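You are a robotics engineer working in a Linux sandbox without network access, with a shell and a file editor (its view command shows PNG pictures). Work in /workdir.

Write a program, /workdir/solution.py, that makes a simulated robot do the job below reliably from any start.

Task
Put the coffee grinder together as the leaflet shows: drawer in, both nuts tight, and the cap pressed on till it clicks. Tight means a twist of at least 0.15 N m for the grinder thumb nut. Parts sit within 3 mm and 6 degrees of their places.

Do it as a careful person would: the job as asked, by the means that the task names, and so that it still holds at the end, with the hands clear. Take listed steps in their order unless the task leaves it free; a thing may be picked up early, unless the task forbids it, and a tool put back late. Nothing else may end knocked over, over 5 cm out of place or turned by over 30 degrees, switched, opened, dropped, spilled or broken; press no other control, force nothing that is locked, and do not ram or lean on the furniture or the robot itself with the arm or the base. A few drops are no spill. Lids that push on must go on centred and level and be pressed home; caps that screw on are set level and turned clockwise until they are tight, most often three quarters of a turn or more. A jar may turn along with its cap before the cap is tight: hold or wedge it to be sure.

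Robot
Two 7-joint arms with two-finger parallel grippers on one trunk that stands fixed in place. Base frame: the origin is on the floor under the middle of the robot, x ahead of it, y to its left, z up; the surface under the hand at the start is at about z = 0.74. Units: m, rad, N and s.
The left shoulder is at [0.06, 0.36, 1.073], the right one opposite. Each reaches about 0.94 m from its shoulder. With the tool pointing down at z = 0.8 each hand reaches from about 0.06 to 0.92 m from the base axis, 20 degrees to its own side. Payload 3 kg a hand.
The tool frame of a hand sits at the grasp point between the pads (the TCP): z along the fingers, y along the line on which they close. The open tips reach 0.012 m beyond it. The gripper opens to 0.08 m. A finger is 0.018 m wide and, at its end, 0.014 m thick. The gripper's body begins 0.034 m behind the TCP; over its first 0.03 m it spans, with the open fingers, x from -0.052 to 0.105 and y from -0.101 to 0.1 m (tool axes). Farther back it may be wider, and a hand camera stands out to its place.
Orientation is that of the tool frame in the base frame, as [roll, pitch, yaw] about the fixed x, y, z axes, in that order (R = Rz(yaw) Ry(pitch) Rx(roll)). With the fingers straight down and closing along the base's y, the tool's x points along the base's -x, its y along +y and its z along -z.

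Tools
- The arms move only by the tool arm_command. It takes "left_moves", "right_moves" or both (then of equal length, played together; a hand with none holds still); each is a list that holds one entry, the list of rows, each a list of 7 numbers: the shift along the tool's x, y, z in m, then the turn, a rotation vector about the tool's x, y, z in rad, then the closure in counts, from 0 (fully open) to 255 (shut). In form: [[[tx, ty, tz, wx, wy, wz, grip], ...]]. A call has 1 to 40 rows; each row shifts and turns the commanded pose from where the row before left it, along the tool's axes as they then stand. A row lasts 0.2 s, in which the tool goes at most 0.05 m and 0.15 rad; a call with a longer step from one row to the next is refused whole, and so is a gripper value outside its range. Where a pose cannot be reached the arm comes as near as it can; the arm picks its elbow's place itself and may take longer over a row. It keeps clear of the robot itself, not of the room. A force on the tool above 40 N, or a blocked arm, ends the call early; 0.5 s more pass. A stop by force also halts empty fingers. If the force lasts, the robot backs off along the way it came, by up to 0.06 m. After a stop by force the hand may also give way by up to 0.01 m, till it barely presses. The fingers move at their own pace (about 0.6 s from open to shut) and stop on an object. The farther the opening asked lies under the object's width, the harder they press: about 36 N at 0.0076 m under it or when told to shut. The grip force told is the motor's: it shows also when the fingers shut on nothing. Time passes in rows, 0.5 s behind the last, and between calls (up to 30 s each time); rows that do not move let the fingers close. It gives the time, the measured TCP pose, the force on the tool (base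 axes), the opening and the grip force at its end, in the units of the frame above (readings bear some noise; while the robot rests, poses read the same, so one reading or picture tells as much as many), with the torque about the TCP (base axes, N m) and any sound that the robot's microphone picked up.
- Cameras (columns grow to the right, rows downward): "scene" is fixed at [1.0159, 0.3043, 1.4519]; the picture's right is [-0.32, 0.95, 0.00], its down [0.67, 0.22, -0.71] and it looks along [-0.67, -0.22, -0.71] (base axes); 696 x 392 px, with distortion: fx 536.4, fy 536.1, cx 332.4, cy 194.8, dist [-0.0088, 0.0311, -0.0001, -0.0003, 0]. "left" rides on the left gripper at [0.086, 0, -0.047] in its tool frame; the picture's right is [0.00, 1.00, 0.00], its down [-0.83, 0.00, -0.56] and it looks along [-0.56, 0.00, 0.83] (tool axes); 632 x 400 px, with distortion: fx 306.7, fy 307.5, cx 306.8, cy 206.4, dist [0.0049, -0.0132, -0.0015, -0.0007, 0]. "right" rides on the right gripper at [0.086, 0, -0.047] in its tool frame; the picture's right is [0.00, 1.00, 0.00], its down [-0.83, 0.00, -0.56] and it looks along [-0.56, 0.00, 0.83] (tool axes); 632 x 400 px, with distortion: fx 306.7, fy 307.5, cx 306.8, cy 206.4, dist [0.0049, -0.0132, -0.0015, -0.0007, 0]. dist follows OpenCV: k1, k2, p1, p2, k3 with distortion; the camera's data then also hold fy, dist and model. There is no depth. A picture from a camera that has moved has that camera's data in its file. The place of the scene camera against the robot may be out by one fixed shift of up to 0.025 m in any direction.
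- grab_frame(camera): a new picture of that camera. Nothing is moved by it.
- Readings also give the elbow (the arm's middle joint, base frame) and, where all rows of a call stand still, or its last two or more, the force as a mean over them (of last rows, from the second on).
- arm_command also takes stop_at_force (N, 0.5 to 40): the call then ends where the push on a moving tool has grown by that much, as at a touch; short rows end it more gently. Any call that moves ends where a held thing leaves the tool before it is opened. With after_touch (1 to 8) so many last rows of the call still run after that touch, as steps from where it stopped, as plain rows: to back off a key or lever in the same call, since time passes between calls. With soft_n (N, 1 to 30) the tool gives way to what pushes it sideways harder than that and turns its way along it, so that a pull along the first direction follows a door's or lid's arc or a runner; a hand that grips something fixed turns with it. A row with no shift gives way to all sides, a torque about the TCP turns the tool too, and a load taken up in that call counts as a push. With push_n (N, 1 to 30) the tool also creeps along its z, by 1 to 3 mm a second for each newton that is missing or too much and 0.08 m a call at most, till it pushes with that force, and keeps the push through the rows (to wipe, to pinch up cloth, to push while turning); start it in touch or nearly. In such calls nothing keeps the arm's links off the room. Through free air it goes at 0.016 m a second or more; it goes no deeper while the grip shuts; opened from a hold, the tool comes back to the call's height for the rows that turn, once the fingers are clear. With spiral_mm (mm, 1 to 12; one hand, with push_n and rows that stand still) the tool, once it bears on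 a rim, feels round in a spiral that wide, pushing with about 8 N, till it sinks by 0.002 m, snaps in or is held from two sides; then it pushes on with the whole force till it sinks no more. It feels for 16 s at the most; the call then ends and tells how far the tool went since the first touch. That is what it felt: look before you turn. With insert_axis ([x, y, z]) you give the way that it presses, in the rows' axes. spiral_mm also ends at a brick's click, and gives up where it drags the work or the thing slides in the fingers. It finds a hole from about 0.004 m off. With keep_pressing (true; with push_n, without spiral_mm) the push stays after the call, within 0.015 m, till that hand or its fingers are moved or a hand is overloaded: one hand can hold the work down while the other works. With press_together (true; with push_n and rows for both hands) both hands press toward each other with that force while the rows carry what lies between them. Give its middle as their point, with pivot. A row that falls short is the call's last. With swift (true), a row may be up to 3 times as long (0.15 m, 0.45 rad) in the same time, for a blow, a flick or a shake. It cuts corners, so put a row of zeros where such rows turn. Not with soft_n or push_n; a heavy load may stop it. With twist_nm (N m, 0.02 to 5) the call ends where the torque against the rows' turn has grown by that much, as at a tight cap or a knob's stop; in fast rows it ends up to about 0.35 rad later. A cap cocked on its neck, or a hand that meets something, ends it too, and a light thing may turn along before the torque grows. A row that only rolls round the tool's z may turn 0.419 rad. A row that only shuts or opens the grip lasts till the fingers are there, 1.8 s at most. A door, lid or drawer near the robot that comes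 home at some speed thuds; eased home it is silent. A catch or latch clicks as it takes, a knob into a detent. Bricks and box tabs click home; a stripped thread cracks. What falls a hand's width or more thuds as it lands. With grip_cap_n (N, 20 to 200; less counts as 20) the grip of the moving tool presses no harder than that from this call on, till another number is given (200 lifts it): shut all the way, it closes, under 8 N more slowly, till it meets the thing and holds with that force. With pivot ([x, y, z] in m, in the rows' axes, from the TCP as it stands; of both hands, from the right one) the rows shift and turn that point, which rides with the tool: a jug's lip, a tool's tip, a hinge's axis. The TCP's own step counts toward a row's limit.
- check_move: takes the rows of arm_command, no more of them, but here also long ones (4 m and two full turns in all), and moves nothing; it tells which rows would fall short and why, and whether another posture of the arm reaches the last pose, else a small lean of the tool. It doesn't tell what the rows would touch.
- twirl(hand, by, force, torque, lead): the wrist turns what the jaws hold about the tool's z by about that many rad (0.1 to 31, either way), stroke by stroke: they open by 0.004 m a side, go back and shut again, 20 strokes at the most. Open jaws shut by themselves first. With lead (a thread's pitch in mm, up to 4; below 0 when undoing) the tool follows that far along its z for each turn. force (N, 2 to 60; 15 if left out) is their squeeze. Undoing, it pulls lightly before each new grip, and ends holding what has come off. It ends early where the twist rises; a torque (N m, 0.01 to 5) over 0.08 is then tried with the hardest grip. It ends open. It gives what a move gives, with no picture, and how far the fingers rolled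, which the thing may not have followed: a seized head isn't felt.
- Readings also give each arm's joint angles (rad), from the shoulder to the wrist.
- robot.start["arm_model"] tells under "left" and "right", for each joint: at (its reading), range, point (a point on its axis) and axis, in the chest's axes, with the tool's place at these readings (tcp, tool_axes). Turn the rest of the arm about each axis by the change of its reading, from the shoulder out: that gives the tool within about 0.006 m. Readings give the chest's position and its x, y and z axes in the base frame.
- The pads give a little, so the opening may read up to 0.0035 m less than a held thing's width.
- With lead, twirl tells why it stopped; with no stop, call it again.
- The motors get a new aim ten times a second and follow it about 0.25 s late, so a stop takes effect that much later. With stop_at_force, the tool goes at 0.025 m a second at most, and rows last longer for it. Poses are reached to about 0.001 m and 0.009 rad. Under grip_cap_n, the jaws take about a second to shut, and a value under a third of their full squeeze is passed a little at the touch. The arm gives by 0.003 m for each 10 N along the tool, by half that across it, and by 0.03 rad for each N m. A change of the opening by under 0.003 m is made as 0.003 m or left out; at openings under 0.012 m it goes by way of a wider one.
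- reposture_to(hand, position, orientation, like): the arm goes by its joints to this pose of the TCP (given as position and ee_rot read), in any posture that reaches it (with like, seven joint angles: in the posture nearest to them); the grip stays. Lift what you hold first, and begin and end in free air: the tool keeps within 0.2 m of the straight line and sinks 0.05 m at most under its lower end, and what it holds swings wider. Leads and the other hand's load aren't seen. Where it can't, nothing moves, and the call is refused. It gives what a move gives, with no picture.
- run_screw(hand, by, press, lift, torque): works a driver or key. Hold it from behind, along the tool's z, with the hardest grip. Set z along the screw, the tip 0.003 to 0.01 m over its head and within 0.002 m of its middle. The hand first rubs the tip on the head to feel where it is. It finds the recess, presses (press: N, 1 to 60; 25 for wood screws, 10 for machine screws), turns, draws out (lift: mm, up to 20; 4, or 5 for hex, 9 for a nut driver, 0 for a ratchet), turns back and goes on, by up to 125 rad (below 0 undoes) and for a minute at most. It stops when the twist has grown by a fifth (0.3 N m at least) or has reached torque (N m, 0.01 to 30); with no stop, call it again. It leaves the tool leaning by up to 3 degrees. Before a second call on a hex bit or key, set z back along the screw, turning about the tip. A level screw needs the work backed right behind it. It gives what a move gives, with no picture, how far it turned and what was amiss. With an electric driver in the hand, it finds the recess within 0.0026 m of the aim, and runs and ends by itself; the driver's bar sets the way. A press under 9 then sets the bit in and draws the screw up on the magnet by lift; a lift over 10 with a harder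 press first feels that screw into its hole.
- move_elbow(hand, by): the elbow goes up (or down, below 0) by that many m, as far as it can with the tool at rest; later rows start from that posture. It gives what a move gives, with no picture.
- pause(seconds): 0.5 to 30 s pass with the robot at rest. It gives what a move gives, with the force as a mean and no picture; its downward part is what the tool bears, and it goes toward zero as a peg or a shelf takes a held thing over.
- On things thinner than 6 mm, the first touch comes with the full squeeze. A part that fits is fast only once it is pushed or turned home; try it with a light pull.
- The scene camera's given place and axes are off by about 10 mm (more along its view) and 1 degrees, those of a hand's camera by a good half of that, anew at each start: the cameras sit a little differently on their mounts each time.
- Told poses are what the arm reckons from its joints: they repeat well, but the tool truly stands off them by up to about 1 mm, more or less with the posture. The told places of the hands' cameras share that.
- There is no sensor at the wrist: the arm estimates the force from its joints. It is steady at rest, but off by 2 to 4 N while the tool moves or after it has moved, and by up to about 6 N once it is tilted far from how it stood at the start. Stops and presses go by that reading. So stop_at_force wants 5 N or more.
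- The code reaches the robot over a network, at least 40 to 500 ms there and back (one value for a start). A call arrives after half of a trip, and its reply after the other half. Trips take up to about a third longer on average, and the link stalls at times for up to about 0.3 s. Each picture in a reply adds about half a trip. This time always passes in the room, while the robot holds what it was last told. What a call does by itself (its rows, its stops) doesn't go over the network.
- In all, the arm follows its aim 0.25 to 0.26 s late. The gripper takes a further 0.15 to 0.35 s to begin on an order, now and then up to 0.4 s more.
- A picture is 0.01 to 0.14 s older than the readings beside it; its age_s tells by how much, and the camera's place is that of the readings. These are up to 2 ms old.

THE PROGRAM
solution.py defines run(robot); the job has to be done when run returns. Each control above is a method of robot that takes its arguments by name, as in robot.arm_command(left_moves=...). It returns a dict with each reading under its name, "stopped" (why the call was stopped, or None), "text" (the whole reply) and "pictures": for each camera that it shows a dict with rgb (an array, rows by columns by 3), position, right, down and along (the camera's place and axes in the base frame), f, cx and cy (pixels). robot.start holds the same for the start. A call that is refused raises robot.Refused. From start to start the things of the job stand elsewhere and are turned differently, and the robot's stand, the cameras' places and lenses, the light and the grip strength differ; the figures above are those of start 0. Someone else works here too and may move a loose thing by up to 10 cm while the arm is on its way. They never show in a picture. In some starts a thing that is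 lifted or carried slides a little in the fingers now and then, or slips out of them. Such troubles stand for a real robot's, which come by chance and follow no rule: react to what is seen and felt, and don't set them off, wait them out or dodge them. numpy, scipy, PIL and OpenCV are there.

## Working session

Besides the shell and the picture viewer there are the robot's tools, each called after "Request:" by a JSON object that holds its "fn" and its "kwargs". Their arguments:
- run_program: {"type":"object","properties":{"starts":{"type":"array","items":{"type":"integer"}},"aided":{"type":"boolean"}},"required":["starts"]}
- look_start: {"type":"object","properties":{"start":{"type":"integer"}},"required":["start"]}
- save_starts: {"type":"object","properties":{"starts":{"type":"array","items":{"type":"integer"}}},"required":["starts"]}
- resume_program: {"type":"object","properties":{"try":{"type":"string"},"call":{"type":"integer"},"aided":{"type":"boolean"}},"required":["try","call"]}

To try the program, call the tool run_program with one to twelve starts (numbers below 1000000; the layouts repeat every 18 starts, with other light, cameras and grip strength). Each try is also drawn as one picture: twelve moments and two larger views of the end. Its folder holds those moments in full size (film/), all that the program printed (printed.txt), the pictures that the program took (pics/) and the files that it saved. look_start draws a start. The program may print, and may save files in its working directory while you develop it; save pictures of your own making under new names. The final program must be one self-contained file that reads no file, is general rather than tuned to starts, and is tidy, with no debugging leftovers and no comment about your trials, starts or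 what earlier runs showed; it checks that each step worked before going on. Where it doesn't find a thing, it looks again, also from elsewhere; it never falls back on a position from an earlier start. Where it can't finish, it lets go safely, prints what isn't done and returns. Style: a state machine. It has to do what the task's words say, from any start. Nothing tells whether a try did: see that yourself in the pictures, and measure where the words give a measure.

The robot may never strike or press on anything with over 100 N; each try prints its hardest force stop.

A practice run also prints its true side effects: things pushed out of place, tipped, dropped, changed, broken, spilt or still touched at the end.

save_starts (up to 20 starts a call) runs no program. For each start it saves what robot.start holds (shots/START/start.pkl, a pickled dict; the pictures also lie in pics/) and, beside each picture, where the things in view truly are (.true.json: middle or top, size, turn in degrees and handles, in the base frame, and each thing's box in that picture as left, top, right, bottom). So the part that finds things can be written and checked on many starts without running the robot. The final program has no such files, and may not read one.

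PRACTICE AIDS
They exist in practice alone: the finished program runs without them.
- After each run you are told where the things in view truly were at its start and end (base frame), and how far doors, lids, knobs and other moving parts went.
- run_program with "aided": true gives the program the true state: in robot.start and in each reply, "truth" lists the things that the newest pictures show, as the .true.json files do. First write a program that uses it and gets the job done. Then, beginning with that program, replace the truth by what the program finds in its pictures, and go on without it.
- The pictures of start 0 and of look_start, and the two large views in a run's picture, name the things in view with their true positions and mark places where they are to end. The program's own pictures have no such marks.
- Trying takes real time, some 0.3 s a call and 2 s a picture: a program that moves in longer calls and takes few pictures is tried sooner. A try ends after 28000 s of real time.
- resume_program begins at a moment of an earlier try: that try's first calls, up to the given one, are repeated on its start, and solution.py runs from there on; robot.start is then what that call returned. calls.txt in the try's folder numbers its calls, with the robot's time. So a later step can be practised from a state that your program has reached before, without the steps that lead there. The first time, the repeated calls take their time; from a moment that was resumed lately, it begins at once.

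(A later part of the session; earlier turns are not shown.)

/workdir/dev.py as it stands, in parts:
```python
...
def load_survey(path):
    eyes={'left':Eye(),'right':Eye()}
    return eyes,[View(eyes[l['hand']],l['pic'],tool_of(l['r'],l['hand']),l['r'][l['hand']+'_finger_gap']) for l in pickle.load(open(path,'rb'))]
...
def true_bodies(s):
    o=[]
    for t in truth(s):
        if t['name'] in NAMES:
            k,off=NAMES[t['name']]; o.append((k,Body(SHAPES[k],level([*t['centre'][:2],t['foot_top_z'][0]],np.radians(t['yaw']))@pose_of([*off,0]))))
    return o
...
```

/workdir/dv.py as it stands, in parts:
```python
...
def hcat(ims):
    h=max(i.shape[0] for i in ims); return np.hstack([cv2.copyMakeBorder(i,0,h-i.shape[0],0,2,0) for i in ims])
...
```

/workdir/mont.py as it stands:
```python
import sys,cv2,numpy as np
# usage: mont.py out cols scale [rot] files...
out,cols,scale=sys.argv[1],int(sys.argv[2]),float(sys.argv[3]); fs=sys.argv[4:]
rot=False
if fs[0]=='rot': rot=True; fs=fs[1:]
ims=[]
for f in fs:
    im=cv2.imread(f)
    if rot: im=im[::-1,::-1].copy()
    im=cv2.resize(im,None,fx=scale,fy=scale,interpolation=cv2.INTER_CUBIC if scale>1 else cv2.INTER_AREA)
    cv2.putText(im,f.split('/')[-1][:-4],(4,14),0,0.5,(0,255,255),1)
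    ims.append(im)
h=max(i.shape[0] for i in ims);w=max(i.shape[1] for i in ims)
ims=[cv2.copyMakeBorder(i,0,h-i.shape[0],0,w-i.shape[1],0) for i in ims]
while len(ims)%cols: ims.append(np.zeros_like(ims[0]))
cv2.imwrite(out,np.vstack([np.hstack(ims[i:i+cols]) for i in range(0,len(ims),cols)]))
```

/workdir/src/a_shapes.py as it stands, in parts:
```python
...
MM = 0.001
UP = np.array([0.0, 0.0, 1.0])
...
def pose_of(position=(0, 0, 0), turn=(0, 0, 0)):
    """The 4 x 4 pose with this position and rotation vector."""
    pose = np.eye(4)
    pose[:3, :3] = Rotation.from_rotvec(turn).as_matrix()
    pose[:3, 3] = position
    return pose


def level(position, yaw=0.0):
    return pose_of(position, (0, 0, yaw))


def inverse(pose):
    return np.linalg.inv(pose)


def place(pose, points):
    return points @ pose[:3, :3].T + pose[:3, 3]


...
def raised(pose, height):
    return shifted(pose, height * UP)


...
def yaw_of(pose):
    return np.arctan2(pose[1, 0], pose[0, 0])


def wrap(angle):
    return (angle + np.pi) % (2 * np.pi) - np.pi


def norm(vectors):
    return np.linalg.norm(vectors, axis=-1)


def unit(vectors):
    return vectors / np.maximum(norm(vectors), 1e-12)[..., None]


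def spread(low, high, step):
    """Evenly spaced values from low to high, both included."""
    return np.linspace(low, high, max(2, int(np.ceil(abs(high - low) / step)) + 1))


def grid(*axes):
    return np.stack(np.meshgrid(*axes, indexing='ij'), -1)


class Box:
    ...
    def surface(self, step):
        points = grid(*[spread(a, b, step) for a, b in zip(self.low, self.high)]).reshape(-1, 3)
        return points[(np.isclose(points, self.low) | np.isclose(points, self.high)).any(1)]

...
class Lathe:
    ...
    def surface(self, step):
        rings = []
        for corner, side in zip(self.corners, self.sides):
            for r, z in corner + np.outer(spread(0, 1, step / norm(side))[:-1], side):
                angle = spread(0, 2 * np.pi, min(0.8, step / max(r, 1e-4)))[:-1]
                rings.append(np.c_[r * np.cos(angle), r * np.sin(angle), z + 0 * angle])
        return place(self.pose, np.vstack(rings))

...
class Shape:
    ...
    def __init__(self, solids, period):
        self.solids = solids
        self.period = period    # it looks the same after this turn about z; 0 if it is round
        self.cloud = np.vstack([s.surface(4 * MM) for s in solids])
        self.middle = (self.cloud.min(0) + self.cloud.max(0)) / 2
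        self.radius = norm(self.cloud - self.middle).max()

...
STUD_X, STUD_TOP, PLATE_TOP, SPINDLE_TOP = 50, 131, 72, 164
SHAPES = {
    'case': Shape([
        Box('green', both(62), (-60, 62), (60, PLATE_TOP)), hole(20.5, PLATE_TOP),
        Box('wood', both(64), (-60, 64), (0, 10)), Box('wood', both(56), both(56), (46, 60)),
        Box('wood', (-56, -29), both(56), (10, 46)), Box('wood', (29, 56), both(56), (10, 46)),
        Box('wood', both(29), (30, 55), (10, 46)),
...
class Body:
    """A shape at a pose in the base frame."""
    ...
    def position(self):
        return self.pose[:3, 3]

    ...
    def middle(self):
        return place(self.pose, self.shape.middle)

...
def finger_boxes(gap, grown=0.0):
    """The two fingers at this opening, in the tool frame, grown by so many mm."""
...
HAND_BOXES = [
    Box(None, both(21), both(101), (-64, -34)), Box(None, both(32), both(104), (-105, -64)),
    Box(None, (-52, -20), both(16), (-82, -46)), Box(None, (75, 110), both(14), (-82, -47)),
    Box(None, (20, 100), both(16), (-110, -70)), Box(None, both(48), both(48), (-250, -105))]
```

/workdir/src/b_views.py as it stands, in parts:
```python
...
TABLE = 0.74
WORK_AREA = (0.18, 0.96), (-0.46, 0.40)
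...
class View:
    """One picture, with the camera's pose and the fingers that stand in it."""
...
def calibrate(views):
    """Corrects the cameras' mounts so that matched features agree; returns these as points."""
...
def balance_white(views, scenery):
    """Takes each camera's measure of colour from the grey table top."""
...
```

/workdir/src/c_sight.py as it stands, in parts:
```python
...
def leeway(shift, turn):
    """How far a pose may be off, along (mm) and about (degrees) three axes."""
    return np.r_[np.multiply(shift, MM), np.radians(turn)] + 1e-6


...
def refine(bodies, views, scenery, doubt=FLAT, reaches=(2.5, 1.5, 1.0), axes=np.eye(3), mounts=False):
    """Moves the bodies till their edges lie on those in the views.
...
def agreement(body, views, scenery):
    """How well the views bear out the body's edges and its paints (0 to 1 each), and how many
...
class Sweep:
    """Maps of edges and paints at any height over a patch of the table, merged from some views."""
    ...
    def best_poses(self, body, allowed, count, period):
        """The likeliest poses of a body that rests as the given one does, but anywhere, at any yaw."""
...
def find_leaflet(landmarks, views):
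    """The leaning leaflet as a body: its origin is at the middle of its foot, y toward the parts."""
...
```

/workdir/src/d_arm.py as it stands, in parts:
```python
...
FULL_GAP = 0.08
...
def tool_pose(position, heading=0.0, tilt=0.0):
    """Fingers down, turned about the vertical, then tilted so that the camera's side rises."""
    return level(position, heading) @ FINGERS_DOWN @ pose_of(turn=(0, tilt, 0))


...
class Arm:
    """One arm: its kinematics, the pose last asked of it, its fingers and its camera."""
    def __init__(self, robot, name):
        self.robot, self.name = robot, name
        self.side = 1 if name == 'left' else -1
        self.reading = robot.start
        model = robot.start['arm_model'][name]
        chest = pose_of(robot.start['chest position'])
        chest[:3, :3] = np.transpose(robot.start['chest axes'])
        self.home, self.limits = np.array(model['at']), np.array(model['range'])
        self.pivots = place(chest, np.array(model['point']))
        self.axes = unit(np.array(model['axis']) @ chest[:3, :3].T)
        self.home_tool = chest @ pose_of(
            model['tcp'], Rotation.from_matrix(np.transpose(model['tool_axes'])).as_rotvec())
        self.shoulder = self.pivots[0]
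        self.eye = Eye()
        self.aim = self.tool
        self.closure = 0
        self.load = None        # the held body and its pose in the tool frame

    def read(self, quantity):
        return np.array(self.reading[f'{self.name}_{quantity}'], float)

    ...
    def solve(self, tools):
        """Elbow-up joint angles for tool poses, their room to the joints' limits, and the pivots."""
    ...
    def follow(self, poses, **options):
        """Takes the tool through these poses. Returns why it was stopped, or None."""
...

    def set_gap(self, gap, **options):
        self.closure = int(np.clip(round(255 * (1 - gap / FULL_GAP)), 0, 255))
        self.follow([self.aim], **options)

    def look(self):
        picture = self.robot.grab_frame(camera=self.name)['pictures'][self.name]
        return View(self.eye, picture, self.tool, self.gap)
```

View /workdir/v/a.png

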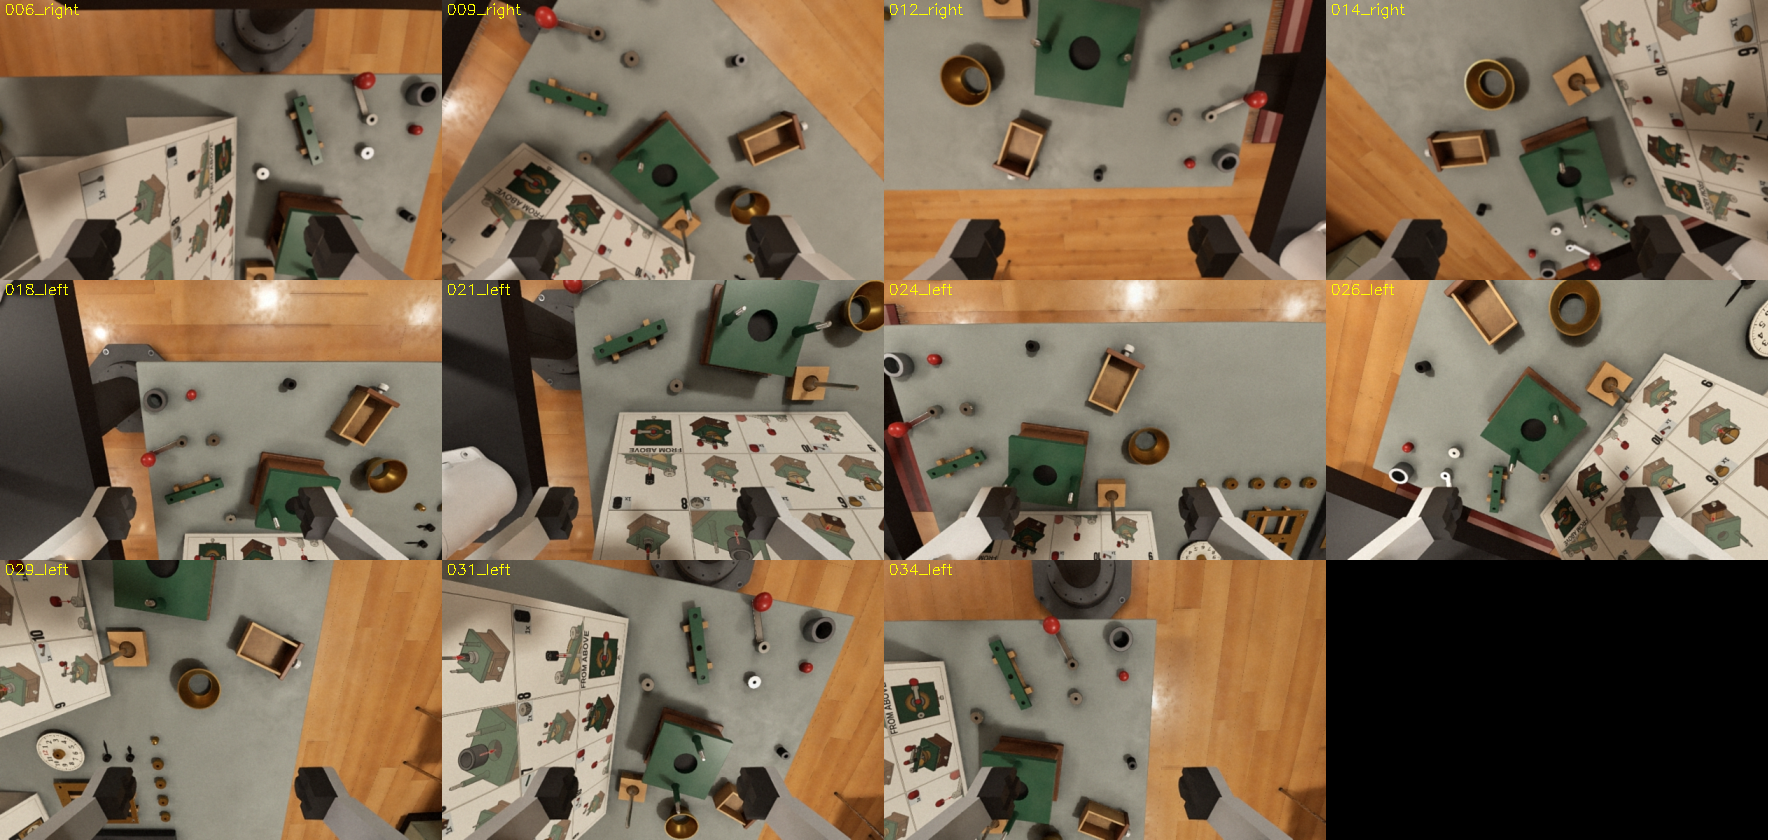

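```bash
cd /workdir/src && python3 - <<'E'
s=open('d_arm.py').read()
s=s.replace('''        picture = self.robot.grab_frame(camera=self.name)['pictures'][self.name]
        return View(self.eye, picture, self.tool, self.gap)
''','''        """Takes a picture; later moves are reckoned from the pose that it tells."""
        picture = self.robot.grab_frame(camera=self.name)['pictures'][self.name]
        view = View(self.eye, picture, self.tool, self.gap)
        self.aim = view.tool
        return view
''').replace("        self.load = None        # the held body and its pose in the tool frame\n","")
s=s.replace('''    def set_gap(self, gap, **options):
        self.closure = int(np.clip(round(255 * (1 - gap / FULL_GAP)), 0, 255))
        self.follow([self.aim], **options)
''','''    def ask_gap(self, gap):
        """Sets the opening that the next move takes the fingers to."""
        self.closure = int(np.clip(round(255 * (1 - gap / FULL_GAP)), 0, 255))

    def set_gap(self, gap, **options):
        self.ask_gap(gap)
        self.follow([self.aim], **options)
''')
open('d_arm.py','w').write(s)
s=open('a_shapes.py').read()
s=s.replace("s.surface(4 * MM)","s.surface(3 * MM)")
open('a_shapes.py','w').write(s)
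E
cat > e_scene.py <<'E'


# ---------------------------------------------------------------------------------------------
# What is known of the table
# ---------------------------------------------------------------------------------------------

# The things in the order in which they are searched for, the most striking first.
THINGS = ('case', 'hopper', 'drawer', 'bridge', 'block', 'spindle', 'crank', 'ring', 'cap',
          'spacer', 'nut 1', 'nut 2')
REST_HEIGHT, BLOCK_FLOOR = 12 * MM, 6 * MM
STANDING = leeway((30, 30, 1.0), (0.1, 0.1, 30))


def kind_of(name):
    return name.split()[0]


def merit(body, views, scenery):
    """How sure it is that the body is where its pose says (0 to 1)."""
    edges, paint, count = agreement(body, views, scenery)
    return edges * paint * min(1.0, count / 20)


class Relief:
    """The height of whatever stands on the table, on a grid."""

    CELL, CORNER, SIZE = 1.5 * MM, np.array([0.05, -0.64]), np.array([680, 760])

    def __init__(self, heights):
        self.heights = heights
        self.widened = {}

    @classmethod
    def points(cls):
        return grid(*[c + cls.CELL * np.arange(n) for c, n in zip(cls.CORNER, cls.SIZE)], [TABLE])[:, :, 0]

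    @classmethod
    def cells(cls, points):
        cells = np.clip(np.rint((points[..., :2] - cls.CORNER) / cls.CELL), 0, cls.SIZE - 1).astype(int)
        return cells[..., 0], cells[..., 1]

    def plus(self, bodies):
        heights = self.heights.copy()
        for body in bodies:
            cloud = body.cloud
            np.maximum.at(heights, self.cells(cloud), cloud[:, 2].astype(np.float32))
        return Relief(heights)

    def under(self, points, margin):
        """The greatest height within the margin of each point."""
        if margin not in self.widened:
            self.widened[margin] = cv2.dilate(self.heights, disc(margin))
        return self.widened[margin][self.cells(points)]


def disc(radius):
    return cv2.getStructuringElement(cv2.MORPH_ELLIPSE, (2 * round(radius / Relief.CELL) + 1,) * 2)


class Scene:
    """The things found so far, the parts already fitted, and the bare table between them."""

    def __init__(self, views):
        self.leaflet = find_leaflet(calibrate(views), views)
        self.things = {}
        self.fitted = []
        self.ground = None      # relief of the leaflet and of things that are no part of the job
        self.table = None       # where on the relief's grid the table top is
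        balance_white(views, [self.leaflet])
        self.take_stock(views)
        found = [body for name, body in self.things.items() if name != 'rest']
        refine(found, views, self.bodies(), leeway((30, 30, 0.1), (0.02, 0.02, 30)),
               reaches=(2.5, 2, 1.5, 1), mounts=True)

    @property
    def case(self):
        return self.things['case']

    def bodies(self, *left_out):
        return [body for name, body in self.things.items() if name not in left_out]

    def relief(self, *left_out):
        return self.ground.plus(self.bodies(*left_out))

    def behind_leaflet(self, points):
        """Points in a level frame at the leaflet's foot, with y counted backward."""
        return place(inverse(level(self.leaflet.position, yaw_of(self.leaflet.pose))), points) * [1, -1, 1]

    def take_stock(self, views, held=()):
        """Finds anew everything that is neither fitted nor held."""
        carried = [self.things[name] for name in held]
        sweep = Sweep(views, WORK_AREA, [self.leaflet])
        before, self.things = self.things, {}
        for name in THINGS:
            if name in held or name in self.fitted:
                continue
            body = self.search(name, sweep, 6)
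            if body is not None:
                self.things[name] = body
            if name == 'case' and body is not None:
                for part in self.fitted:
                    moved = body.pose @ inverse(before['case'].pose) @ before[part].pose
                    self.things[part] = Body(before[part].shape, moved)
        bridge = self.things.get('bridge')
        if bridge is not None and abs(bridge.position[2] - TABLE - REST_HEIGHT) < 4 * MM:
            self.things['rest'] = Body(SHAPES['rest'], raised(bridge.pose, -REST_HEIGHT))
        elif 'rest' in before:
            self.things['rest'] = before['rest']
        self.map_table(views)
        self.things.update(zip(held, carried))

    def search(self, name, sweep, count, heights=None):
        """The best match for a loose thing in the sweep's views, or None."""
        shape, scenery = SHAPES[kind_of(name)], [self.leaflet, *self.bodies(name)]
        if name == 'spindle':
            block = self.things.get('block')
            poses = [] if block is None else [raised(block.pose, BLOCK_FLOOR)]
        else:
            taken = np.vstack([self.leaflet.position, *[b.cloud[::3] for b in self.bodies(name, 'rest')]])

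            def allowed(points):
                behind = self.behind_leaflet(points)
                near = cKDTree(taken[:, :2]).query(points[..., :2], distance_upper_bound=5 * MM)[0]
                return np.isinf(near) & ((abs(behind[..., 0]) > 0.21) | (behind[..., 1] < 0))

            heights = heights or ((REST_HEIGHT, 0) if name == 'bridge' else (0,))
            poses = [pose for height in heights for pose, _ in sweep.best_poses(
                Body(shape, level((TABLE + height) * UP)), allowed, count, shape.period)]
        best, best_merit = None, 0.36
        for pose in poses:
            body = Body(shape, pose)
            refine([body], sweep.views, scenery)
            score = merit(body, sweep.views, scenery)
            note('search', name, body, sweep.views, score)
            if score > best_merit:
                best, best_merit = body, score
            if score > 0.65:
                break
        return best

    def map_table(self, views):
        """Notes where the table top is, and what stands on it besides the job's things."""
        points = Relief.points()
        coarse = points[::3, ::3].reshape(-1, 3)
        scenery = [self.leaflet, *self.bodies()]
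        bare, seen = np.zeros(len(coarse)), np.zeros(len(coarse))
        for view in views:
            sees = view.sees(coarse, scenery)
            if sees.any():
                colours = np.concatenate([view.colours(part) for part in np.array_split(coarse[sees], 4)])
                bare[sees] += (colours.max(1) < 1.3 * colours.min(1)) & (abs(colours.mean(1) - 0.85) < 0.55)
                seen += sees
        bare, other = (cv2.resize(mask.reshape(points[::3, ::3].shape[:2]).astype(np.uint8), points.shape[1::-1])
                       for mask in (bare > 0.5 * seen, (bare < 0.25 * seen) & (seen > 1)))
        count, patches = cv2.connectedComponents(cv2.morphologyEx(bare, cv2.MORPH_OPEN, disc(6 * MM)))
        largest = patches == 1 + np.bincount(patches.ravel(), minlength=2)[1:].argmax()
        self.table = np.zeros(bare.shape, np.uint8)
        if count > 1:
            cv2.fillConvexPoly(self.table, cv2.convexHull(cv2.findNonZero(largest.astype(np.uint8))), 1)
        flat = Relief(np.full(bare.shape, TABLE, np.float32))
        known = flat.plus(self.bodies()).under(points, 12 * MM) > TABLE + MM
        clutter = cv2.morphologyEx(other & cv2.erode(self.table, disc(9 * MM)) & ~known, cv2.MORPH_OPEN, disc(3 * MM))
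        behind = self.behind_leaflet(points)
        top = self.leaflet.cloud[:, 2].max() - TABLE
        slope = np.clip(behind[..., 1] * self.leaflet.pose[2, 2] / self.leaflet.pose[2, 1], 0, top)
        slope *= abs(behind[..., 0]) < np.where(behind[..., 1] < 0.16, 0.215, 0.35)
        self.ground = Relief((TABLE + np.maximum(slope, 0.025 * clutter)).astype(np.float32))

    def find_near(self, name, views, reach):
        """Looks for a loose thing within reach of where it was; False if it isn't there."""
        known = self.things[name]
        scenery = self.bodies(name)
        body = Body(known.shape, known.pose.copy())
        refine([body], views, scenery, reaches=(4, 2.5, 1.5, 1))
        score = merit(body, views, scenery)
        note('near', name, body, views, score)
        if score < 0.55 and name != 'spindle':
            span = reach + known.shape.radius
            area = [(centre - span, centre + span) for centre in known.middle[:2]]
            other = self.search(name, Sweep(views, area), 3, [known.position[2] - TABLE])
            if other is not None and merit(other, views, scenery) > score:
                body, score = other, 1
        if score > 0.36:
            self.move(name, body.pose)
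        return score > 0.36

    def move(self, name, pose):
        """Notes a thing's new pose; the fitted parts go with the case."""
        change = pose @ inverse(self.things[name].pose)
        for part in [name, *(self.fitted if name == 'case' else ())]:
            self.things[part].pose = change @ self.things[part].pose

    def track(self, name, views, doubt=STANDING, reaches=(2.5, 1.5, 0.8)):
        """Fits a standing thing to close views; False if they don't bear it out."""
        known = self.things[name]
        body = Body(known.shape, level(known.position, yaw_of(known.pose)))
        refine([body], views, self.bodies(name), doubt, reaches)
        score = merit(body, views, self.bodies(name))
        note('track', name, body, views, score)
        if score > 0.3:
            self.move(name, body.pose)
        return score > 0.3
E
cat > f_plan.py <<'E'


# ---------------------------------------------------------------------------------------------
# Choosing grasps and places
# ---------------------------------------------------------------------------------------------

@dataclass(frozen=True)
class Grip:
    """How a kind of part is held (mm, degrees)."""
    width: float
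    spots: tuple            # where the pads' middle may lie, in the part's frame
    lowest: float           # the fingertips stay above this height of the part
    heading: float = 0      # 0: the fingers close along the part's y; 90: along its x
    tilts: tuple = (0, 15, 30, 42)
    drops: tuple = (0,)     # heights above its seat at which it may be let go


GRIPS = {
    'case': Grip(39.5, ((0, -40, 68), (0, 41, 68)), 62, tilts=(0, 12)),
    'drawer': Grip(55, ((0, 12, 27), (0, 20, 27)), 19, heading=90),
    'ring': Grip(39.6, ((0, 0, 19),), 13.5, drops=(0, 4)),
    'spindle': Grip(7.8, ((0, 0, 80),), 60),
    'hopper': Grip(74, ((0, 0, 35.5),), 20, tilts=(30, 36, 42, 48), drops=(0, 4, 8)),
    'bridge': Grip(20, ((0, 0, 6),), 1, tilts=(0, 12), drops=(0, 4, 8)),
    'nut': Grip(23, ((0, 0, 10),), 3),
    'spacer': Grip(18, ((0, 0, 12),), 3),
    'crank': Grip(18.6, ((0, 0, 9),), 2),
    'cap': Grip(18, ((0, 0, 8),), 1.5),
}
PAD_MIDDLE = 6      # mm beyond the TCP
HOVER = 0.05        # m above a grasp or a seat, from where the camera takes aim


@dataclass(frozen=True)
class Step:
    """One step of the leaflet, in the case's frame (mm)."""
    name: str
    seat: tuple
    mouths: tuple = ()      # heights at which the part meets a guide, and the guides


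STEPS = (
    Step('drawer', (0, -56, 10)),
    Step('ring', (0, 0, 60), ((PLATE_TOP, 'case'),)),
    Step('spindle', (0, 0, 60), ((84, 'ring'),)),
    Step('hopper', (0, 0, PLATE_TOP), ((84, 'ring'),)),
    Step('bridge', (0, 0, 112), ((SPINDLE_TOP, 'spindle'), (STUD_TOP, 'case'))),
    Step('nut 1', (-STUD_X, 0, 120), ((STUD_TOP, 'case'),)),
    Step('nut 2', (STUD_X, 0, 120), ((STUD_TOP, 'case'),)),
    Step('spacer', (0, 0, 120), ((SPINDLE_TOP, 'spindle'),)),
    Step('crank', (0, 0, 140), ((SPINDLE_TOP, 'spindle'),)),
    Step('cap', (0, 0, 156), ((SPINDLE_TOP, 'spindle'),)),
)
DRAWER_LIFT = 1.5 * MM      # the drawer goes in this far above the floor of its opening
DRAWER_OUT = 90 * MM        # and sets out from this far before its seat


def seat_pose(step):
    return pose_of(np.array(step.seat) * MM)


def drawer_stop(grasp):
    """How far before its seat the drawer has to be let go, for the fingers to clear the case."""
    return grasp[1, 3] + 20 * MM


def grasps(kind, tilts=None):
    """Tool poses in the part's frame, with their tilts."""
    grip = GRIPS[kind]
    sides = (0,) if SHAPES[kind].period < 1.5 * np.pi else (0, 180)
    for spot, side, tilt in itertools.product(grip.spots, sides, np.radians(tilts or grip.tilts)):
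        height = max(spot[2], grip.lowest + (12 - PAD_MIDDLE) * np.cos(tilt) + 9 * np.sin(tilt))
        pads = tool_pose(np.array([*spot[:2], height]) * MM, np.radians(grip.heading + side), tilt)
        yield pads @ pose_of((0, 0, -PAD_MIDDLE * MM)), tilt


def likenesses(shape):
    """The turns about its own z that leave a shape as it is."""
    return np.array([level((0, 0, 0), yaw)
                     for yaw in np.arange(0, 2 * np.pi - 0.01, shape.period or np.radians(7.5))])


def opening(kind, room):
    return float(np.clip((GRIPS[kind].width + room) * MM, 0.02, FULL_GAP))


def cloud_of(boxes, step):
    return np.vstack([box.surface(step) for box in boxes])


def carried(tools, points):
    """Points of the tool frame, for each of several tool poses."""
    return points @ tools[:, :3, :3].transpose(0, 2, 1) + tools[:, None, :3, 3]


HAND_CLOUD = np.vstack([cloud_of(HAND_BOXES[:4], 5 * MM), cloud_of(HAND_BOXES[4:], 12 * MM)])
LINK_CLOUD = 0.07 * unit(grid([-1, 0, 1], [-1, 0, 1], [-1, -0.3]).reshape(-1, 3))
MARGIN_COSTS = ((12 * MM, 0.4), (6 * MM, 0.8), (3 * MM, 1.8), (1.5 * MM, np.inf))


def link_points(pivots):
    """Points round the forearm and the wrist."""
    shares = np.linspace(0.2, 1, 7)[None, :, None]
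    centres = pivots[:, 3:4] * (1 - shares) + pivots[:, 4:5] * shares
    return (centres[:, :, None] + LINK_CLOUD).reshape(len(pivots), -1, 3)


def hand_costs(tools, gaps, for_fingers, for_hand):
    """The cost of each tool pose by how narrowly the hand clears things; inf where it doesn't."""
    costs = np.zeros(len(tools))
    tight = np.arange(len(tools))
    fingers = np.vstack([cloud_of(finger_boxes(gap), 4 * MM) for gap in gaps])
    for margin, cost in MARGIN_COSTS:
        tips, hand = carried(tools[tight], fingers), carried(tools[tight], HAND_CLOUD)
        clear = ((tips[..., 2] > for_fingers.under(tips, margin) + 0.3 * MM).all(1)
                 & (hand[..., 2] > for_hand.under(hand, margin) + margin).all(1))
        tight = tight[~clear]
        costs[tight] += cost
    sight = carried(tools, np.linspace((0.086, 0, -0.047), (0, 0, 0), 16)[:-3])
    sight[..., 2] += HOVER * np.linspace(1, 0, 16)[:-3]
    return costs + 1.5 * (sight[..., 2] < for_fingers.under(sight, 3 * MM)).any(1)


def arm_costs(arm, tools, relief):
    """The cost of each tool pose by how easily the arm reaches it and the way up from it."""
    above = tools.copy()
    above[:, 2, 3] = np.maximum(tools[:, 2, 3] + HOVER, TABLE + 0.22)
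    joints, room, pivots = arm.solve(np.concatenate([tools, above]))
    links = link_points(pivots)
    room[(links[..., 2] < relief.under(links, 12 * MM) + 0.01).any(1)] = -1
    room = room.reshape(2, -1).min(0)
    return np.where(room > 0.12, 3 * np.maximum(0.55 - room, 0) + 0.04 * abs(joints[:len(tools), 6] + 0.8), np.inf)


@dataclass
class Plan:
    """How one part is taken from where it is to where it goes."""
    name: str
    arm: Arm
    grasp: np.ndarray       # the tool in the part's frame
    pick_turn: np.ndarray   # which likeness of the part is meant where it stands,
    put_turn: np.ndarray    # and which where it goes
    drop: float
    cost: float


def plan_move(name, things, ground, goal, arms, tilts=None, drops=(0,), stages=None):
    """The best plan to take a thing to a goal pose, or None. The first of the arms is preferred.

    stages(grasp) gives further poses, relative to the goal, through which the thing is taken.
    """
    kind, body = kind_of(name), things[name]
    others = ground.plus([b for n, b in things.items() if n != name])
    turns = likenesses(body.shape)
    closed = GRIPS[kind].width * MM
    here, there = others.plus([body]), others.plus([Body(body.shape, goal)])
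    best = None

    def best_turns(tools, gaps, relief):
        costs = sum(hand_costs(stage, gaps, others, relief) for stage in tools) / len(tools)
        clear = np.isfinite(costs)
        for arm in arms:
            total = costs.copy()
            for stage in tools if clear.any() else ():
                total[clear] += arm_costs(arm, stage[clear], others) / len(tools)
            yield total.min(), turns[total.argmin()]

    for grasp, tilt in grasps(kind, tilts):
        if best is not None and tilt > best.cost:
            continue
        picks = list(best_turns([body.pose @ turns @ grasp], (opening(kind, 14), closed), here))
        for drop in drops if any(np.isfinite(cost) for cost, _ in picks) else ():
            goals = [goal @ stage for stage in stages(grasp)] if stages else [raised(goal, drop * MM)]
            puts = best_turns([pose @ turns @ grasp for pose in goals], (opening(kind, 8), closed),
                              others if stages else there)
            for arm, (pick_cost, pick_turn), (put_cost, put_turn) in zip(arms, picks, puts):
                cost = pick_cost + put_cost + tilt + 0.08 * drop + 0.8 * (arm is not arms[0])
                if cost < (best.cost if best else np.inf):
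                    best = Plan(name, arm, grasp, pick_turn, put_turn, drop * MM, cost)
    return best


def drawer_stages(grasp):
    return [pose_of((0, -out, DRAWER_LIFT)) for out in (DRAWER_OUT, drawer_stop(grasp))]


def drawer_way_clear(case_pose, relief):
    """Whether nothing stands on the strip of table over which the drawer slides in."""
    strip = grid(spread(-0.033, 0.033, 0.006), spread(-0.175, -0.065, 0.006), [0]).reshape(-1, 3)
    return relief.under(place(case_pose, strip), 6 * MM).max() < TABLE + 6 * MM


def plan_step(step, things, ground, arms):
    """The best plan to take a part straight to its seat, or None."""
    kind, case = kind_of(step.name), things['case']
    goal = level(case.position, yaw_of(case.pose)) @ seat_pose(step)
    if kind == 'drawer':
        others = ground.plus([b for n, b in things.items() if n not in ('case', 'drawer')])
        if not drawer_way_clear(case.pose, others):
            return None
        return plan_move('drawer', things, ground, goal, arms, stages=drawer_stages)
    return plan_move(step.name, things, ground, goal, arms, (0,) if kind == 'nut' else None, GRIPS[kind].drops)


def foreseen_cost(scene, case_pose, arms, limit):
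    """What the steps still to do would cost with the case at this pose; inf beyond the limit."""
    things = dict(scene.things, case=Body(SHAPES['case'], case_pose))
    total = 0
    for step in STEPS:
        if step.name in scene.fitted or step.name not in things:
            continue
        plan = plan_step(step, things, scene.ground, arms)
        note('foresee', step.name, plan)
        total += plan.cost if plan else np.inf if step.name == 'drawer' else 12
        if total >= limit:
            return np.inf
        things[step.name] = Body(things[step.name].shape, case_pose @ seat_pose(step))
    return total


def free_spots(scene, name, radius):
    """Places on the table for a thing, with the distance from each to the nearest other thing."""
    busy = (scene.relief(name).heights > TABLE + MM) | (cv2.erode(scene.table, disc(6 * MM)) == 0)
    room = cv2.distanceTransform((~busy).astype(np.uint8), cv2.DIST_L2, 5) * Relief.CELL
    points = Relief.points()[::8, ::8]
    return points[room[::8, ::8] > radius], room


def case_places(scene, arms):
    """Poses for the case with room round it and before its opening, the most promising first."""
    spots, room = free_spots(scene, 'case', 0.066)
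    spots = np.vstack([scene.case.position * [1, 1, 0] + TABLE * UP, spots])
    outline = SHAPES['case'].solids[2].surface(8 * MM)
    others = scene.relief('case', 'drawer')
    drawer = Relief(np.full(room.shape, TABLE, np.float32)).plus([scene.things['drawer']])
    places = []
    for yaw in yaw_of(scene.case.pose) + np.radians(np.arange(0, 360, 15)):
        around = room[Relief.cells(spots[:, None] + place(level((0, 0, 0), yaw), outline))].min(1)
        for spot, gap in zip(spots[around > 7 * MM], around[around > 7 * MM]):
            pose = level(spot, yaw)
            far = [norm(spot[:2] - arm.shoulder[:2]) for arm in arms]
            if 0.33 < min(far) < 0.72 and drawer_way_clear(pose, others):
                cost = (30 * max(0.035 - gap, 0) + 2 * norm(spot - scene.case.position)
                        + 8 * max(max(far) - 0.70, 0) + 0.1 * abs(wrap(yaw - yaw_of(scene.case.pose))))
                places.append((cost, pose))
    chosen = []
    for _, pose in sorted(places, key=lambda item: item[0]):
        if all(norm(pose[:3, 3] - p[:3, 3]) > 0.05 or abs(wrap(yaw_of(pose) - yaw_of(p))) > 0.6 for p in chosen):
            chosen.append(pose)
            yield pose


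def plan_case(scene, arms):
    """Where the case should stand for the work, with the plan to move it; None if it may stay."""
    best, limit = None, foreseen_cost(scene, scene.case.pose, arms, np.inf)
    note('stay', limit)
    tried = 0
    for pose in itertools.islice(case_places(scene, arms), 30):
        if limit < 22 or tried >= 6 and np.isfinite(limit):
            break
        plan = plan_move('case', scene.things, scene.ground, pose, arms)
        if plan is not None:
            cost = 5 + plan.cost + foreseen_cost(scene, pose, arms, limit - 5 - plan.cost)
            note('place', pose, cost)
            tried += np.isfinite(cost) or np.isfinite(limit)
            if cost < limit:
                best, limit = (plan, pose), cost
    return best
E
sed -i '/drawer = Relief(np.full(room.shape/d' f_plan.py
cd /workdir && cat >> dev.py <<'E'
NOTES=[]
def note(*a): NOTES.append(a)
class FakeRobot:
    def __init__(s,n): s.start=pickle.load(open(f'/workdir/shots/{n}/start.pkl','rb'))
def pstr(p): return f"{p.name:8s} {p.arm.name[0]} tilt {np.degrees(np.arccos(-p.grasp[2,2])):.0f} drop {p.drop*1e3:.0f} cost {p.cost:.1f}" if p else 'None'
def show_scene(sc,poses=()):
    h=sc.relief().heights; h=cv2.dilate(h,disc(.0015)); im=np.dstack([np.clip((h-TABLE)*1500,0,195)+60*(h>TABLE+.001)]*3).astype(np.uint8); im[...,0]|=(sc.table*90).astype(np.uint8)
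    for p,col in poses:
        for pts in ([[-.064,-.06,0],[.064,-.06,0],[.064,.064,0],[-.064,.064,0]],[[-.033,-.06,0],[.033,-.06,0],[.033,-.175,0],[-.033,-.175,0]]):
            i,j=Relief.cells(place(p,np.array(pts))); cv2.polylines(im,[np.c_[j,i].astype(np.int32)],True,col,2)
    return cv2.resize(im[::-1,::-1][:620,80:660],None,fx=.65,fy=.65,interpolation=cv2.INTER_AREA)
E
cat > t_scene.py <<'E'
from dev import *
import os
for f in sys.argv[1:]:
    s=int(f.split('start')[1]); t=time.time(); NOTES.clear(); eyes,V=load_survey(f+'/log.pkl'); sc=Scene(V); B=true_bodies(s)
    o=[]
    for n in THINGS:
        if n not in sc.things: o.append(n+' MISSING'); continue
        e=min(norm(b.position-sc.things[n].position) for k,b in B if k==kind_of(n))*1e3; ms=[x[4] for x in NOTES if x[1]==n]
        o.append(f"{n[:3]} {e:.0f}/{max(ms):.2f}"+(f"({sorted(ms)[-2]:.2f})" if len(ms)>1 else ''))
    print(s,*o,round(time.time()-t),flush=True); pickle.dump(sc,open(f'v/scene{s%18}.pkl','wb'))
E
export OMP_NUM_THREADS=1; (python3 t_scene.py runs/008_start{36,37,38,39,40,41} > v/o1.txt & python3 t_scene.py runs/008_start{42,43,44,45,46,47} runs/009_start48 > v/o2.txt; wait); cat v/o1.txt v/o2.txt
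```

```text
36 cas 1/0.73 hop 1/0.63(0.20) dra 1/0.81 bri 1/0.86 blo 1/0.74 spi 1/0.65 cra 1/0.77 rin 2/0.73 cap 1/0.92 spa 1/0.73 nut 1/0.73 nut 1/0.74 40
37 cas 2/0.55(0.24) hop 2/0.65 dra 3/0.83 bri 2/0.78 blo 2/0.71 spi 2/0.66 cra 2/0.82 rin 2/0.73 cap 2/0.86 spa 2/0.71 nut 2/0.69 nut 2/0.66 40
38 cas 2/0.58(0.27) hop 3/0.66 dra 3/0.78 bri 1/0.80 blo 2/0.69 spi 2/0.72 cra 2/0.83 rin 2/0.73 cap 2/0.89 spa 1/0.71 nut 2/0.68 nut 2/0.70 41
39 cas 1/0.76 hop 2/0.66 dra 1/0.77 bri 1/0.86 blo 1/0.72 spi 1/0.74 cra 2/0.87 rin 1/0.75 cap 2/0.88 spa 1/0.76 nut 1/0.79 nut 1/0.79 38
40 cas 2/0.65(0.27) hop 1/0.64(0.22) dra 1/0.79 bri 2/0.80 blo 2/0.69 spi 2/0.67 cra 1/0.84 rin 2/0.72 cap 2/0.91 spa 2/0.71 nut 2/0.74 nut 1/0.76 41
41 cas 3/0.75 hop 2/0.64(0.24) dra 3/0.80 bri 3/0.85 blo 3/0.70 spi 3/0.60 cra 4/0.83 rin 4/0.75 cap 2/0.89 spa 3/0.76 nut 3/0.73 nut 3/0.57(0.46) 38
42 cas 2/0.79 hop 2/0.67 dra 2/0.81 bri 2/0.81 blo 2/0.74 spi 2/0.68 cra 2/0.83 rin 1/0.73 cap 1/0.88 spa 2/0.67 nut 1/0.76 nut 2/0.81(0.28) 39
43 cas 2/0.68 hop 2/0.60(0.17) dra 2/0.79 bri 1/0.84 blo 2/0.73 spi 2/0.65 cra 2/0.73 rin 1/0.71 cap 1/0.89 spa 1/0.75 nut 1/0.74 nut 1/0.72 40
44 cas 3/0.72 hop 3/0.65(0.17) dra 4/0.83 bri 2/0.83 blo 2/0.71 spi 2/0.73 cra 3/0.84 rin 3/0.75 cap 2/0.91 spa 2/0.71(0.24) nut 2/0.74 nut 3/0.80 39
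45 cas 2/0.73 hop 2/0.55(0.25) dra 1/0.80 bri 2/0.80 blo 2/0.70 spi 2/0.69 cra 2/0.71 rin 1/0.70 cap 2/0.87 spa 2/0.62(0.18) nut 2/0.64(0.61) nut 2/0.61(0.29) 40
46 cas 3/0.78 hop 3/0.65 dra 3/0.82 bri 3/0.77 blo 3/0.74 spi 3/0.70 cra 2/0.78 rin 3/0.75 cap 2/0.82 spa 2/0.72 nut 2/0.70 nut 2/0.72 38
47 cas 4/0.71 hop 2/0.55(0.21) dra 4/0.78 bri 4/0.81 blo 3/0.67 spi 3/0.71 cra 4/0.70 rin 4/0.68 cap 2/0.50(0.00) spa 3/0.54(0.18) nut 3/0.58(0.56) nut 3/0.56(0.42) 40
48 cas 2/0.71 hop 1/0.60(0.21) dra 2/0.60(0.41) bri 2/0.72 blo 2/0.67 spi 2/0.73 cra 2/0.69 rin 2/0.70 cap 2/0.81 spa 1/0.52(0.18) nut 2/0.66 nut 2/0.69 50
```

```bash
cd /workdir && python3 - <<'E'
s=open('src/e_scene.py').read()
s=s.replace('''        found = [body for name, body in self.things.items() if name != 'rest']
        refine(found, views, self.bodies(), leeway((30, 30, 0.1), (0.02, 0.02, 30)),
               reaches=(2.5, 2, 1.5, 1), mounts=True)
''','''        refine(self.bodies('rest'), views, self.bodies(), leeway((30, 30, 0.05), (0.02, 0.02, 30)),
               reaches=(3, 2.5, 1.5, 1), mounts=True)
        if any(name not in self.things for name in THINGS):
            self.take_stock(views)
''')
s=s.replace('''                best, best_merit = body, score
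''','''                best, best_merit = Body(shape, raised(body.pose, pose[2, 3] - body.position[2])), score
''')
open('src/e_scene.py','w').write(s)
E
cat > t_plan.py <<'E'
from dev import *
import dev,__main__
ims=[]
for s in map(int,sys.argv[2:]):
    sc=pickle.load(open(f'v/scene{s}.pkl','rb'))
    for n,b in sc.things.items(): b.shape=SHAPES[kind_of(n)]
    R=FakeRobot(s); arms=[Arm(R,'left'),Arm(R,'right')]; NOTES.clear(); t=time.time()
    r=plan_case(sc,arms); i=[k for k,x in enumerate(NOTES) if x[0]=='stay'][0]
    f=lambda N:' '.join(f"{x[1][:3]}:"+(f"{x[2].arm.name[0]}{np.degrees(np.arccos(-x[2].grasp[2,2])):.0f}/{x[2].drop*1e3:.0f}={x[2].cost:.1f}" if x[2] else 'None') for x in N)
    print(s,'stay %.1f'%NOTES[i][1],f(NOTES[:i]),'|',[round(float(x[2]),1) for x in NOTES if x[0]=='place'],round(time.time()-t),flush=True)
    if r:
        NOTES.clear(); foreseen_cost(sc,r[1],arms,np.inf); print('   ->',r[1][:2,3],round(np.degrees(yaw_of(r[1]))),pstr(r[0]),f(NOTES))
    im=show_scene(sc,[(sc.case.pose,(0,255,0))]+([(r[1],(0,0,255))] if r else [])); cv2.putText(im,str(s),(5,20),0,.7,(255,255,255),2); ims.append(im)
cv2.imwrite(sys.argv[1],hcat(ims))
E
export OMP_NUM_THREADS=1; (python3 t_scene.py runs/008_start{36,37,38,39,40,41} > v/o1.txt & python3 t_scene.py runs/008_start{42,43,44,45,46,47} runs/009_start48 > v/o2.txt; wait); cat v/o1.txt v/o2.txt | sed 's/\/[0-9.()]*//g'
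```

```text
36 cas 1 hop 1 dra 0 bri 1 blo 1 spi 1 cra 1 rin 2 cap 1 spa 1 nut 1 nut 1 35
37 cas 1 hop 1 dra 2 bri 1 blo 1 spi 1 cra 1 rin 1 cap 1 spa 1 nut 1 nut 1 35
38 cas 1 hop 1 dra 1 bri 0 blo 1 spi 1 cra 1 rin 1 cap 1 spa 0 nut 1 nut 1 32
39 cas 1 hop 2 dra 1 bri 1 blo 1 spi 1 cra 1 rin 1 cap 2 spa 1 nut 1 nut 1 30
40 cas 1 hop 1 dra 0 bri 1 blo 1 spi 2 cra 0 rin 1 cap 0 spa 1 nut 0 nut 1 33
41 cas 1 hop 3 dra 2 bri 2 blo 2 spi 2 cra 2 rin 2 cap 1 spa 1 nut 1 nut 2 31
42 cas 0 hop 1 dra 1 bri 1 blo 1 spi 1 cra 1 rin 0 cap 1 spa 1 nut 0 nut 1 34
43 cas 1 hop 1 dra 1 bri 0 blo 1 spi 1 cra 2 rin 0 cap 0 spa 1 nut 1 nut 1 34
44 cas 2 hop 2 dra 2 bri 2 blo 2 spi 2 cra 2 rin 3 cap 2 spa 2 nut 2 nut 2 33
45 cas 2 hop 2 dra 1 bri 2 blo 2 spi 2 cra 2 rin 1 cap 2 spa 2 nut 1 nut 2 32
46 cas 2 hop 2 dra 1 bri 1 blo 1 spi 1 cra 1 rin 1 cap 1 spa 1 nut 1 nut 1 31
47 cas 1 hop 1 dra 2 bri 1 blo 1 spi 1 cra 2 rin 1 cap 1 spa 1 nut 2 nut 1 32
48 cas 1 hop 0 dra 1 bri 1 blo 1 spi 1 cra 1 rin 1 cap 1 spa 0 nut 1 nut 0 37
```

```bash
cd /workdir && export OMP_NUM_THREADS=1; (timeout 550 python3 t_plan.py v/p1.png 0 1 2 3 4 > v/o1.txt 2>&1 & timeout 550 python3 t_plan.py v/p2.png 6 7 9 10 11 > v/o2.txt 2>&1; wait); cat v/o1.txt v/o2.txt; python3 mont.py v/a.png 1 1 v/p1.png v/p2.png
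```

```text
0 stay inf dra:None | [28.4, 27.8, inf, inf, inf] 14
   -> [ 0.54 -0.02] -135 case     l tilt 0 drop 0 cost 0.0 dra:l0/0=0.7 rin:l0/0=0.5 spi:l0/0=0.0 hop:l36/4=3.8 bri:None nut:l0/0=1.0 nut:l0/0=0.9 spa:l0/0=1.3 cra:l0/0=1.3 cap:l15/0=1.5
1 stay inf dra:None | [29.5, inf] 8
   -> [ 0.57 -0.04] -92 case     l tilt 0 drop 0 cost 0.1 dra:l0/0=1.4 rin:l0/0=1.2 spi:l0/0=0.3 hop:l36/4=3.8 bri:None nut:l0/0=0.8 nut:l0/0=0.8 spa:l0/0=1.2 cra:l0/0=1.3 cap:l0/0=1.6
2 stay inf dra:None | [inf, inf, inf, inf, inf, inf, inf, inf, 31.6, inf, inf] 12
   -> [0.73 0.19] -94 case     l tilt 0 drop 0 cost 0.1 dra:l0/0=1.5 rin:l15/0=2.4 spi:l0/0=0.0 hop:l36/4=3.7 bri:None nut:l0/0=1.0 nut:l0/0=0.4 spa:l30/0=2.0 cra:l0/0=1.9 cap:l15/0=1.5
3 stay inf dra:None | [inf, inf, inf, inf, inf, inf, inf, inf, inf] 3
4 stay inf dra:None | [30.7, 29.5, inf, inf] 12
   -> [0.63 0.01] -92 case     l tilt 0 drop 0 cost 0.5 dra:l0/0=0.7 rin:l0/0=0.4 spi:l0/0=0.0 hop:l36/4=3.7 bri:None nut:l0/0=1.6 nut:l0/0=0.8 spa:l30/0=1.7 cra:l0/0=1.5 cap:l15/0=1.5
6 stay 35.5 dra:l0/0=1.4 rin:l0/0=0.8 spi:l15/0=0.3 hop:r42/8=4.9 bri:None nut:l0/0=0.4 nut:None spa:l0/0=1.2 cra:l0/0=1.3 cap:l0/0=1.2 | [inf, inf, inf, inf, inf, inf] 20
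7 stay inf dra:None | [52.0, 42.0, inf] 8
   -> [ 0.54 -0.09] 158 case     l tilt 0 drop 0 cost 0.1 dra:l0/0=3.2 rin:l0/0=1.1 spi:l0/0=0.2 hop:l36/4=3.8 bri:None nut:l0/0=0.4 nut:None spa:l15/0=1.5 cra:l0/0=1.3 cap:l0/0=1.4
9 stay 38.9 dra:l15/0=3.3 rin:l0/0=1.0 spi:l15/0=0.3 hop:l42/8=4.6 bri:None nut:l0/0=0.5 nut:r0/0=2.5 spa:l0/0=1.2 cra:None cap:l15/0=1.5 | [inf, inf, inf, inf, inf, inf] 15
10 stay inf dra:None | [inf, 44.8] 6
   -> [ 0.72 -0.09] -162 case     r tilt 0 drop 0 cost 1.0 dra:l0/0=0.7 rin:r0/0=1.2 spi:l30/0=0.6 hop:r36/4=4.8 bri:None nut:None nut:l0/0=0.7 spa:l42/0=3.2 cra:r0/0=2.1 cap:l15/0=1.5
11 stay inf dra:None | [inf, 27.9, inf, 27.7, 27.3, inf, inf] 26
   -> [ 0.55 -0.02] -154 case     l tilt 0 drop 0 cost 0.1 dra:l0/0=0.6 rin:l0/0=0.4 spi:l15/0=0.3 hop:l36/4=3.8 bri:None nut:l0/0=0.5 nut:l0/0=0.4 spa:l0/0=1.2 cra:l15/0=1.7 cap:l0/0=1.2
```

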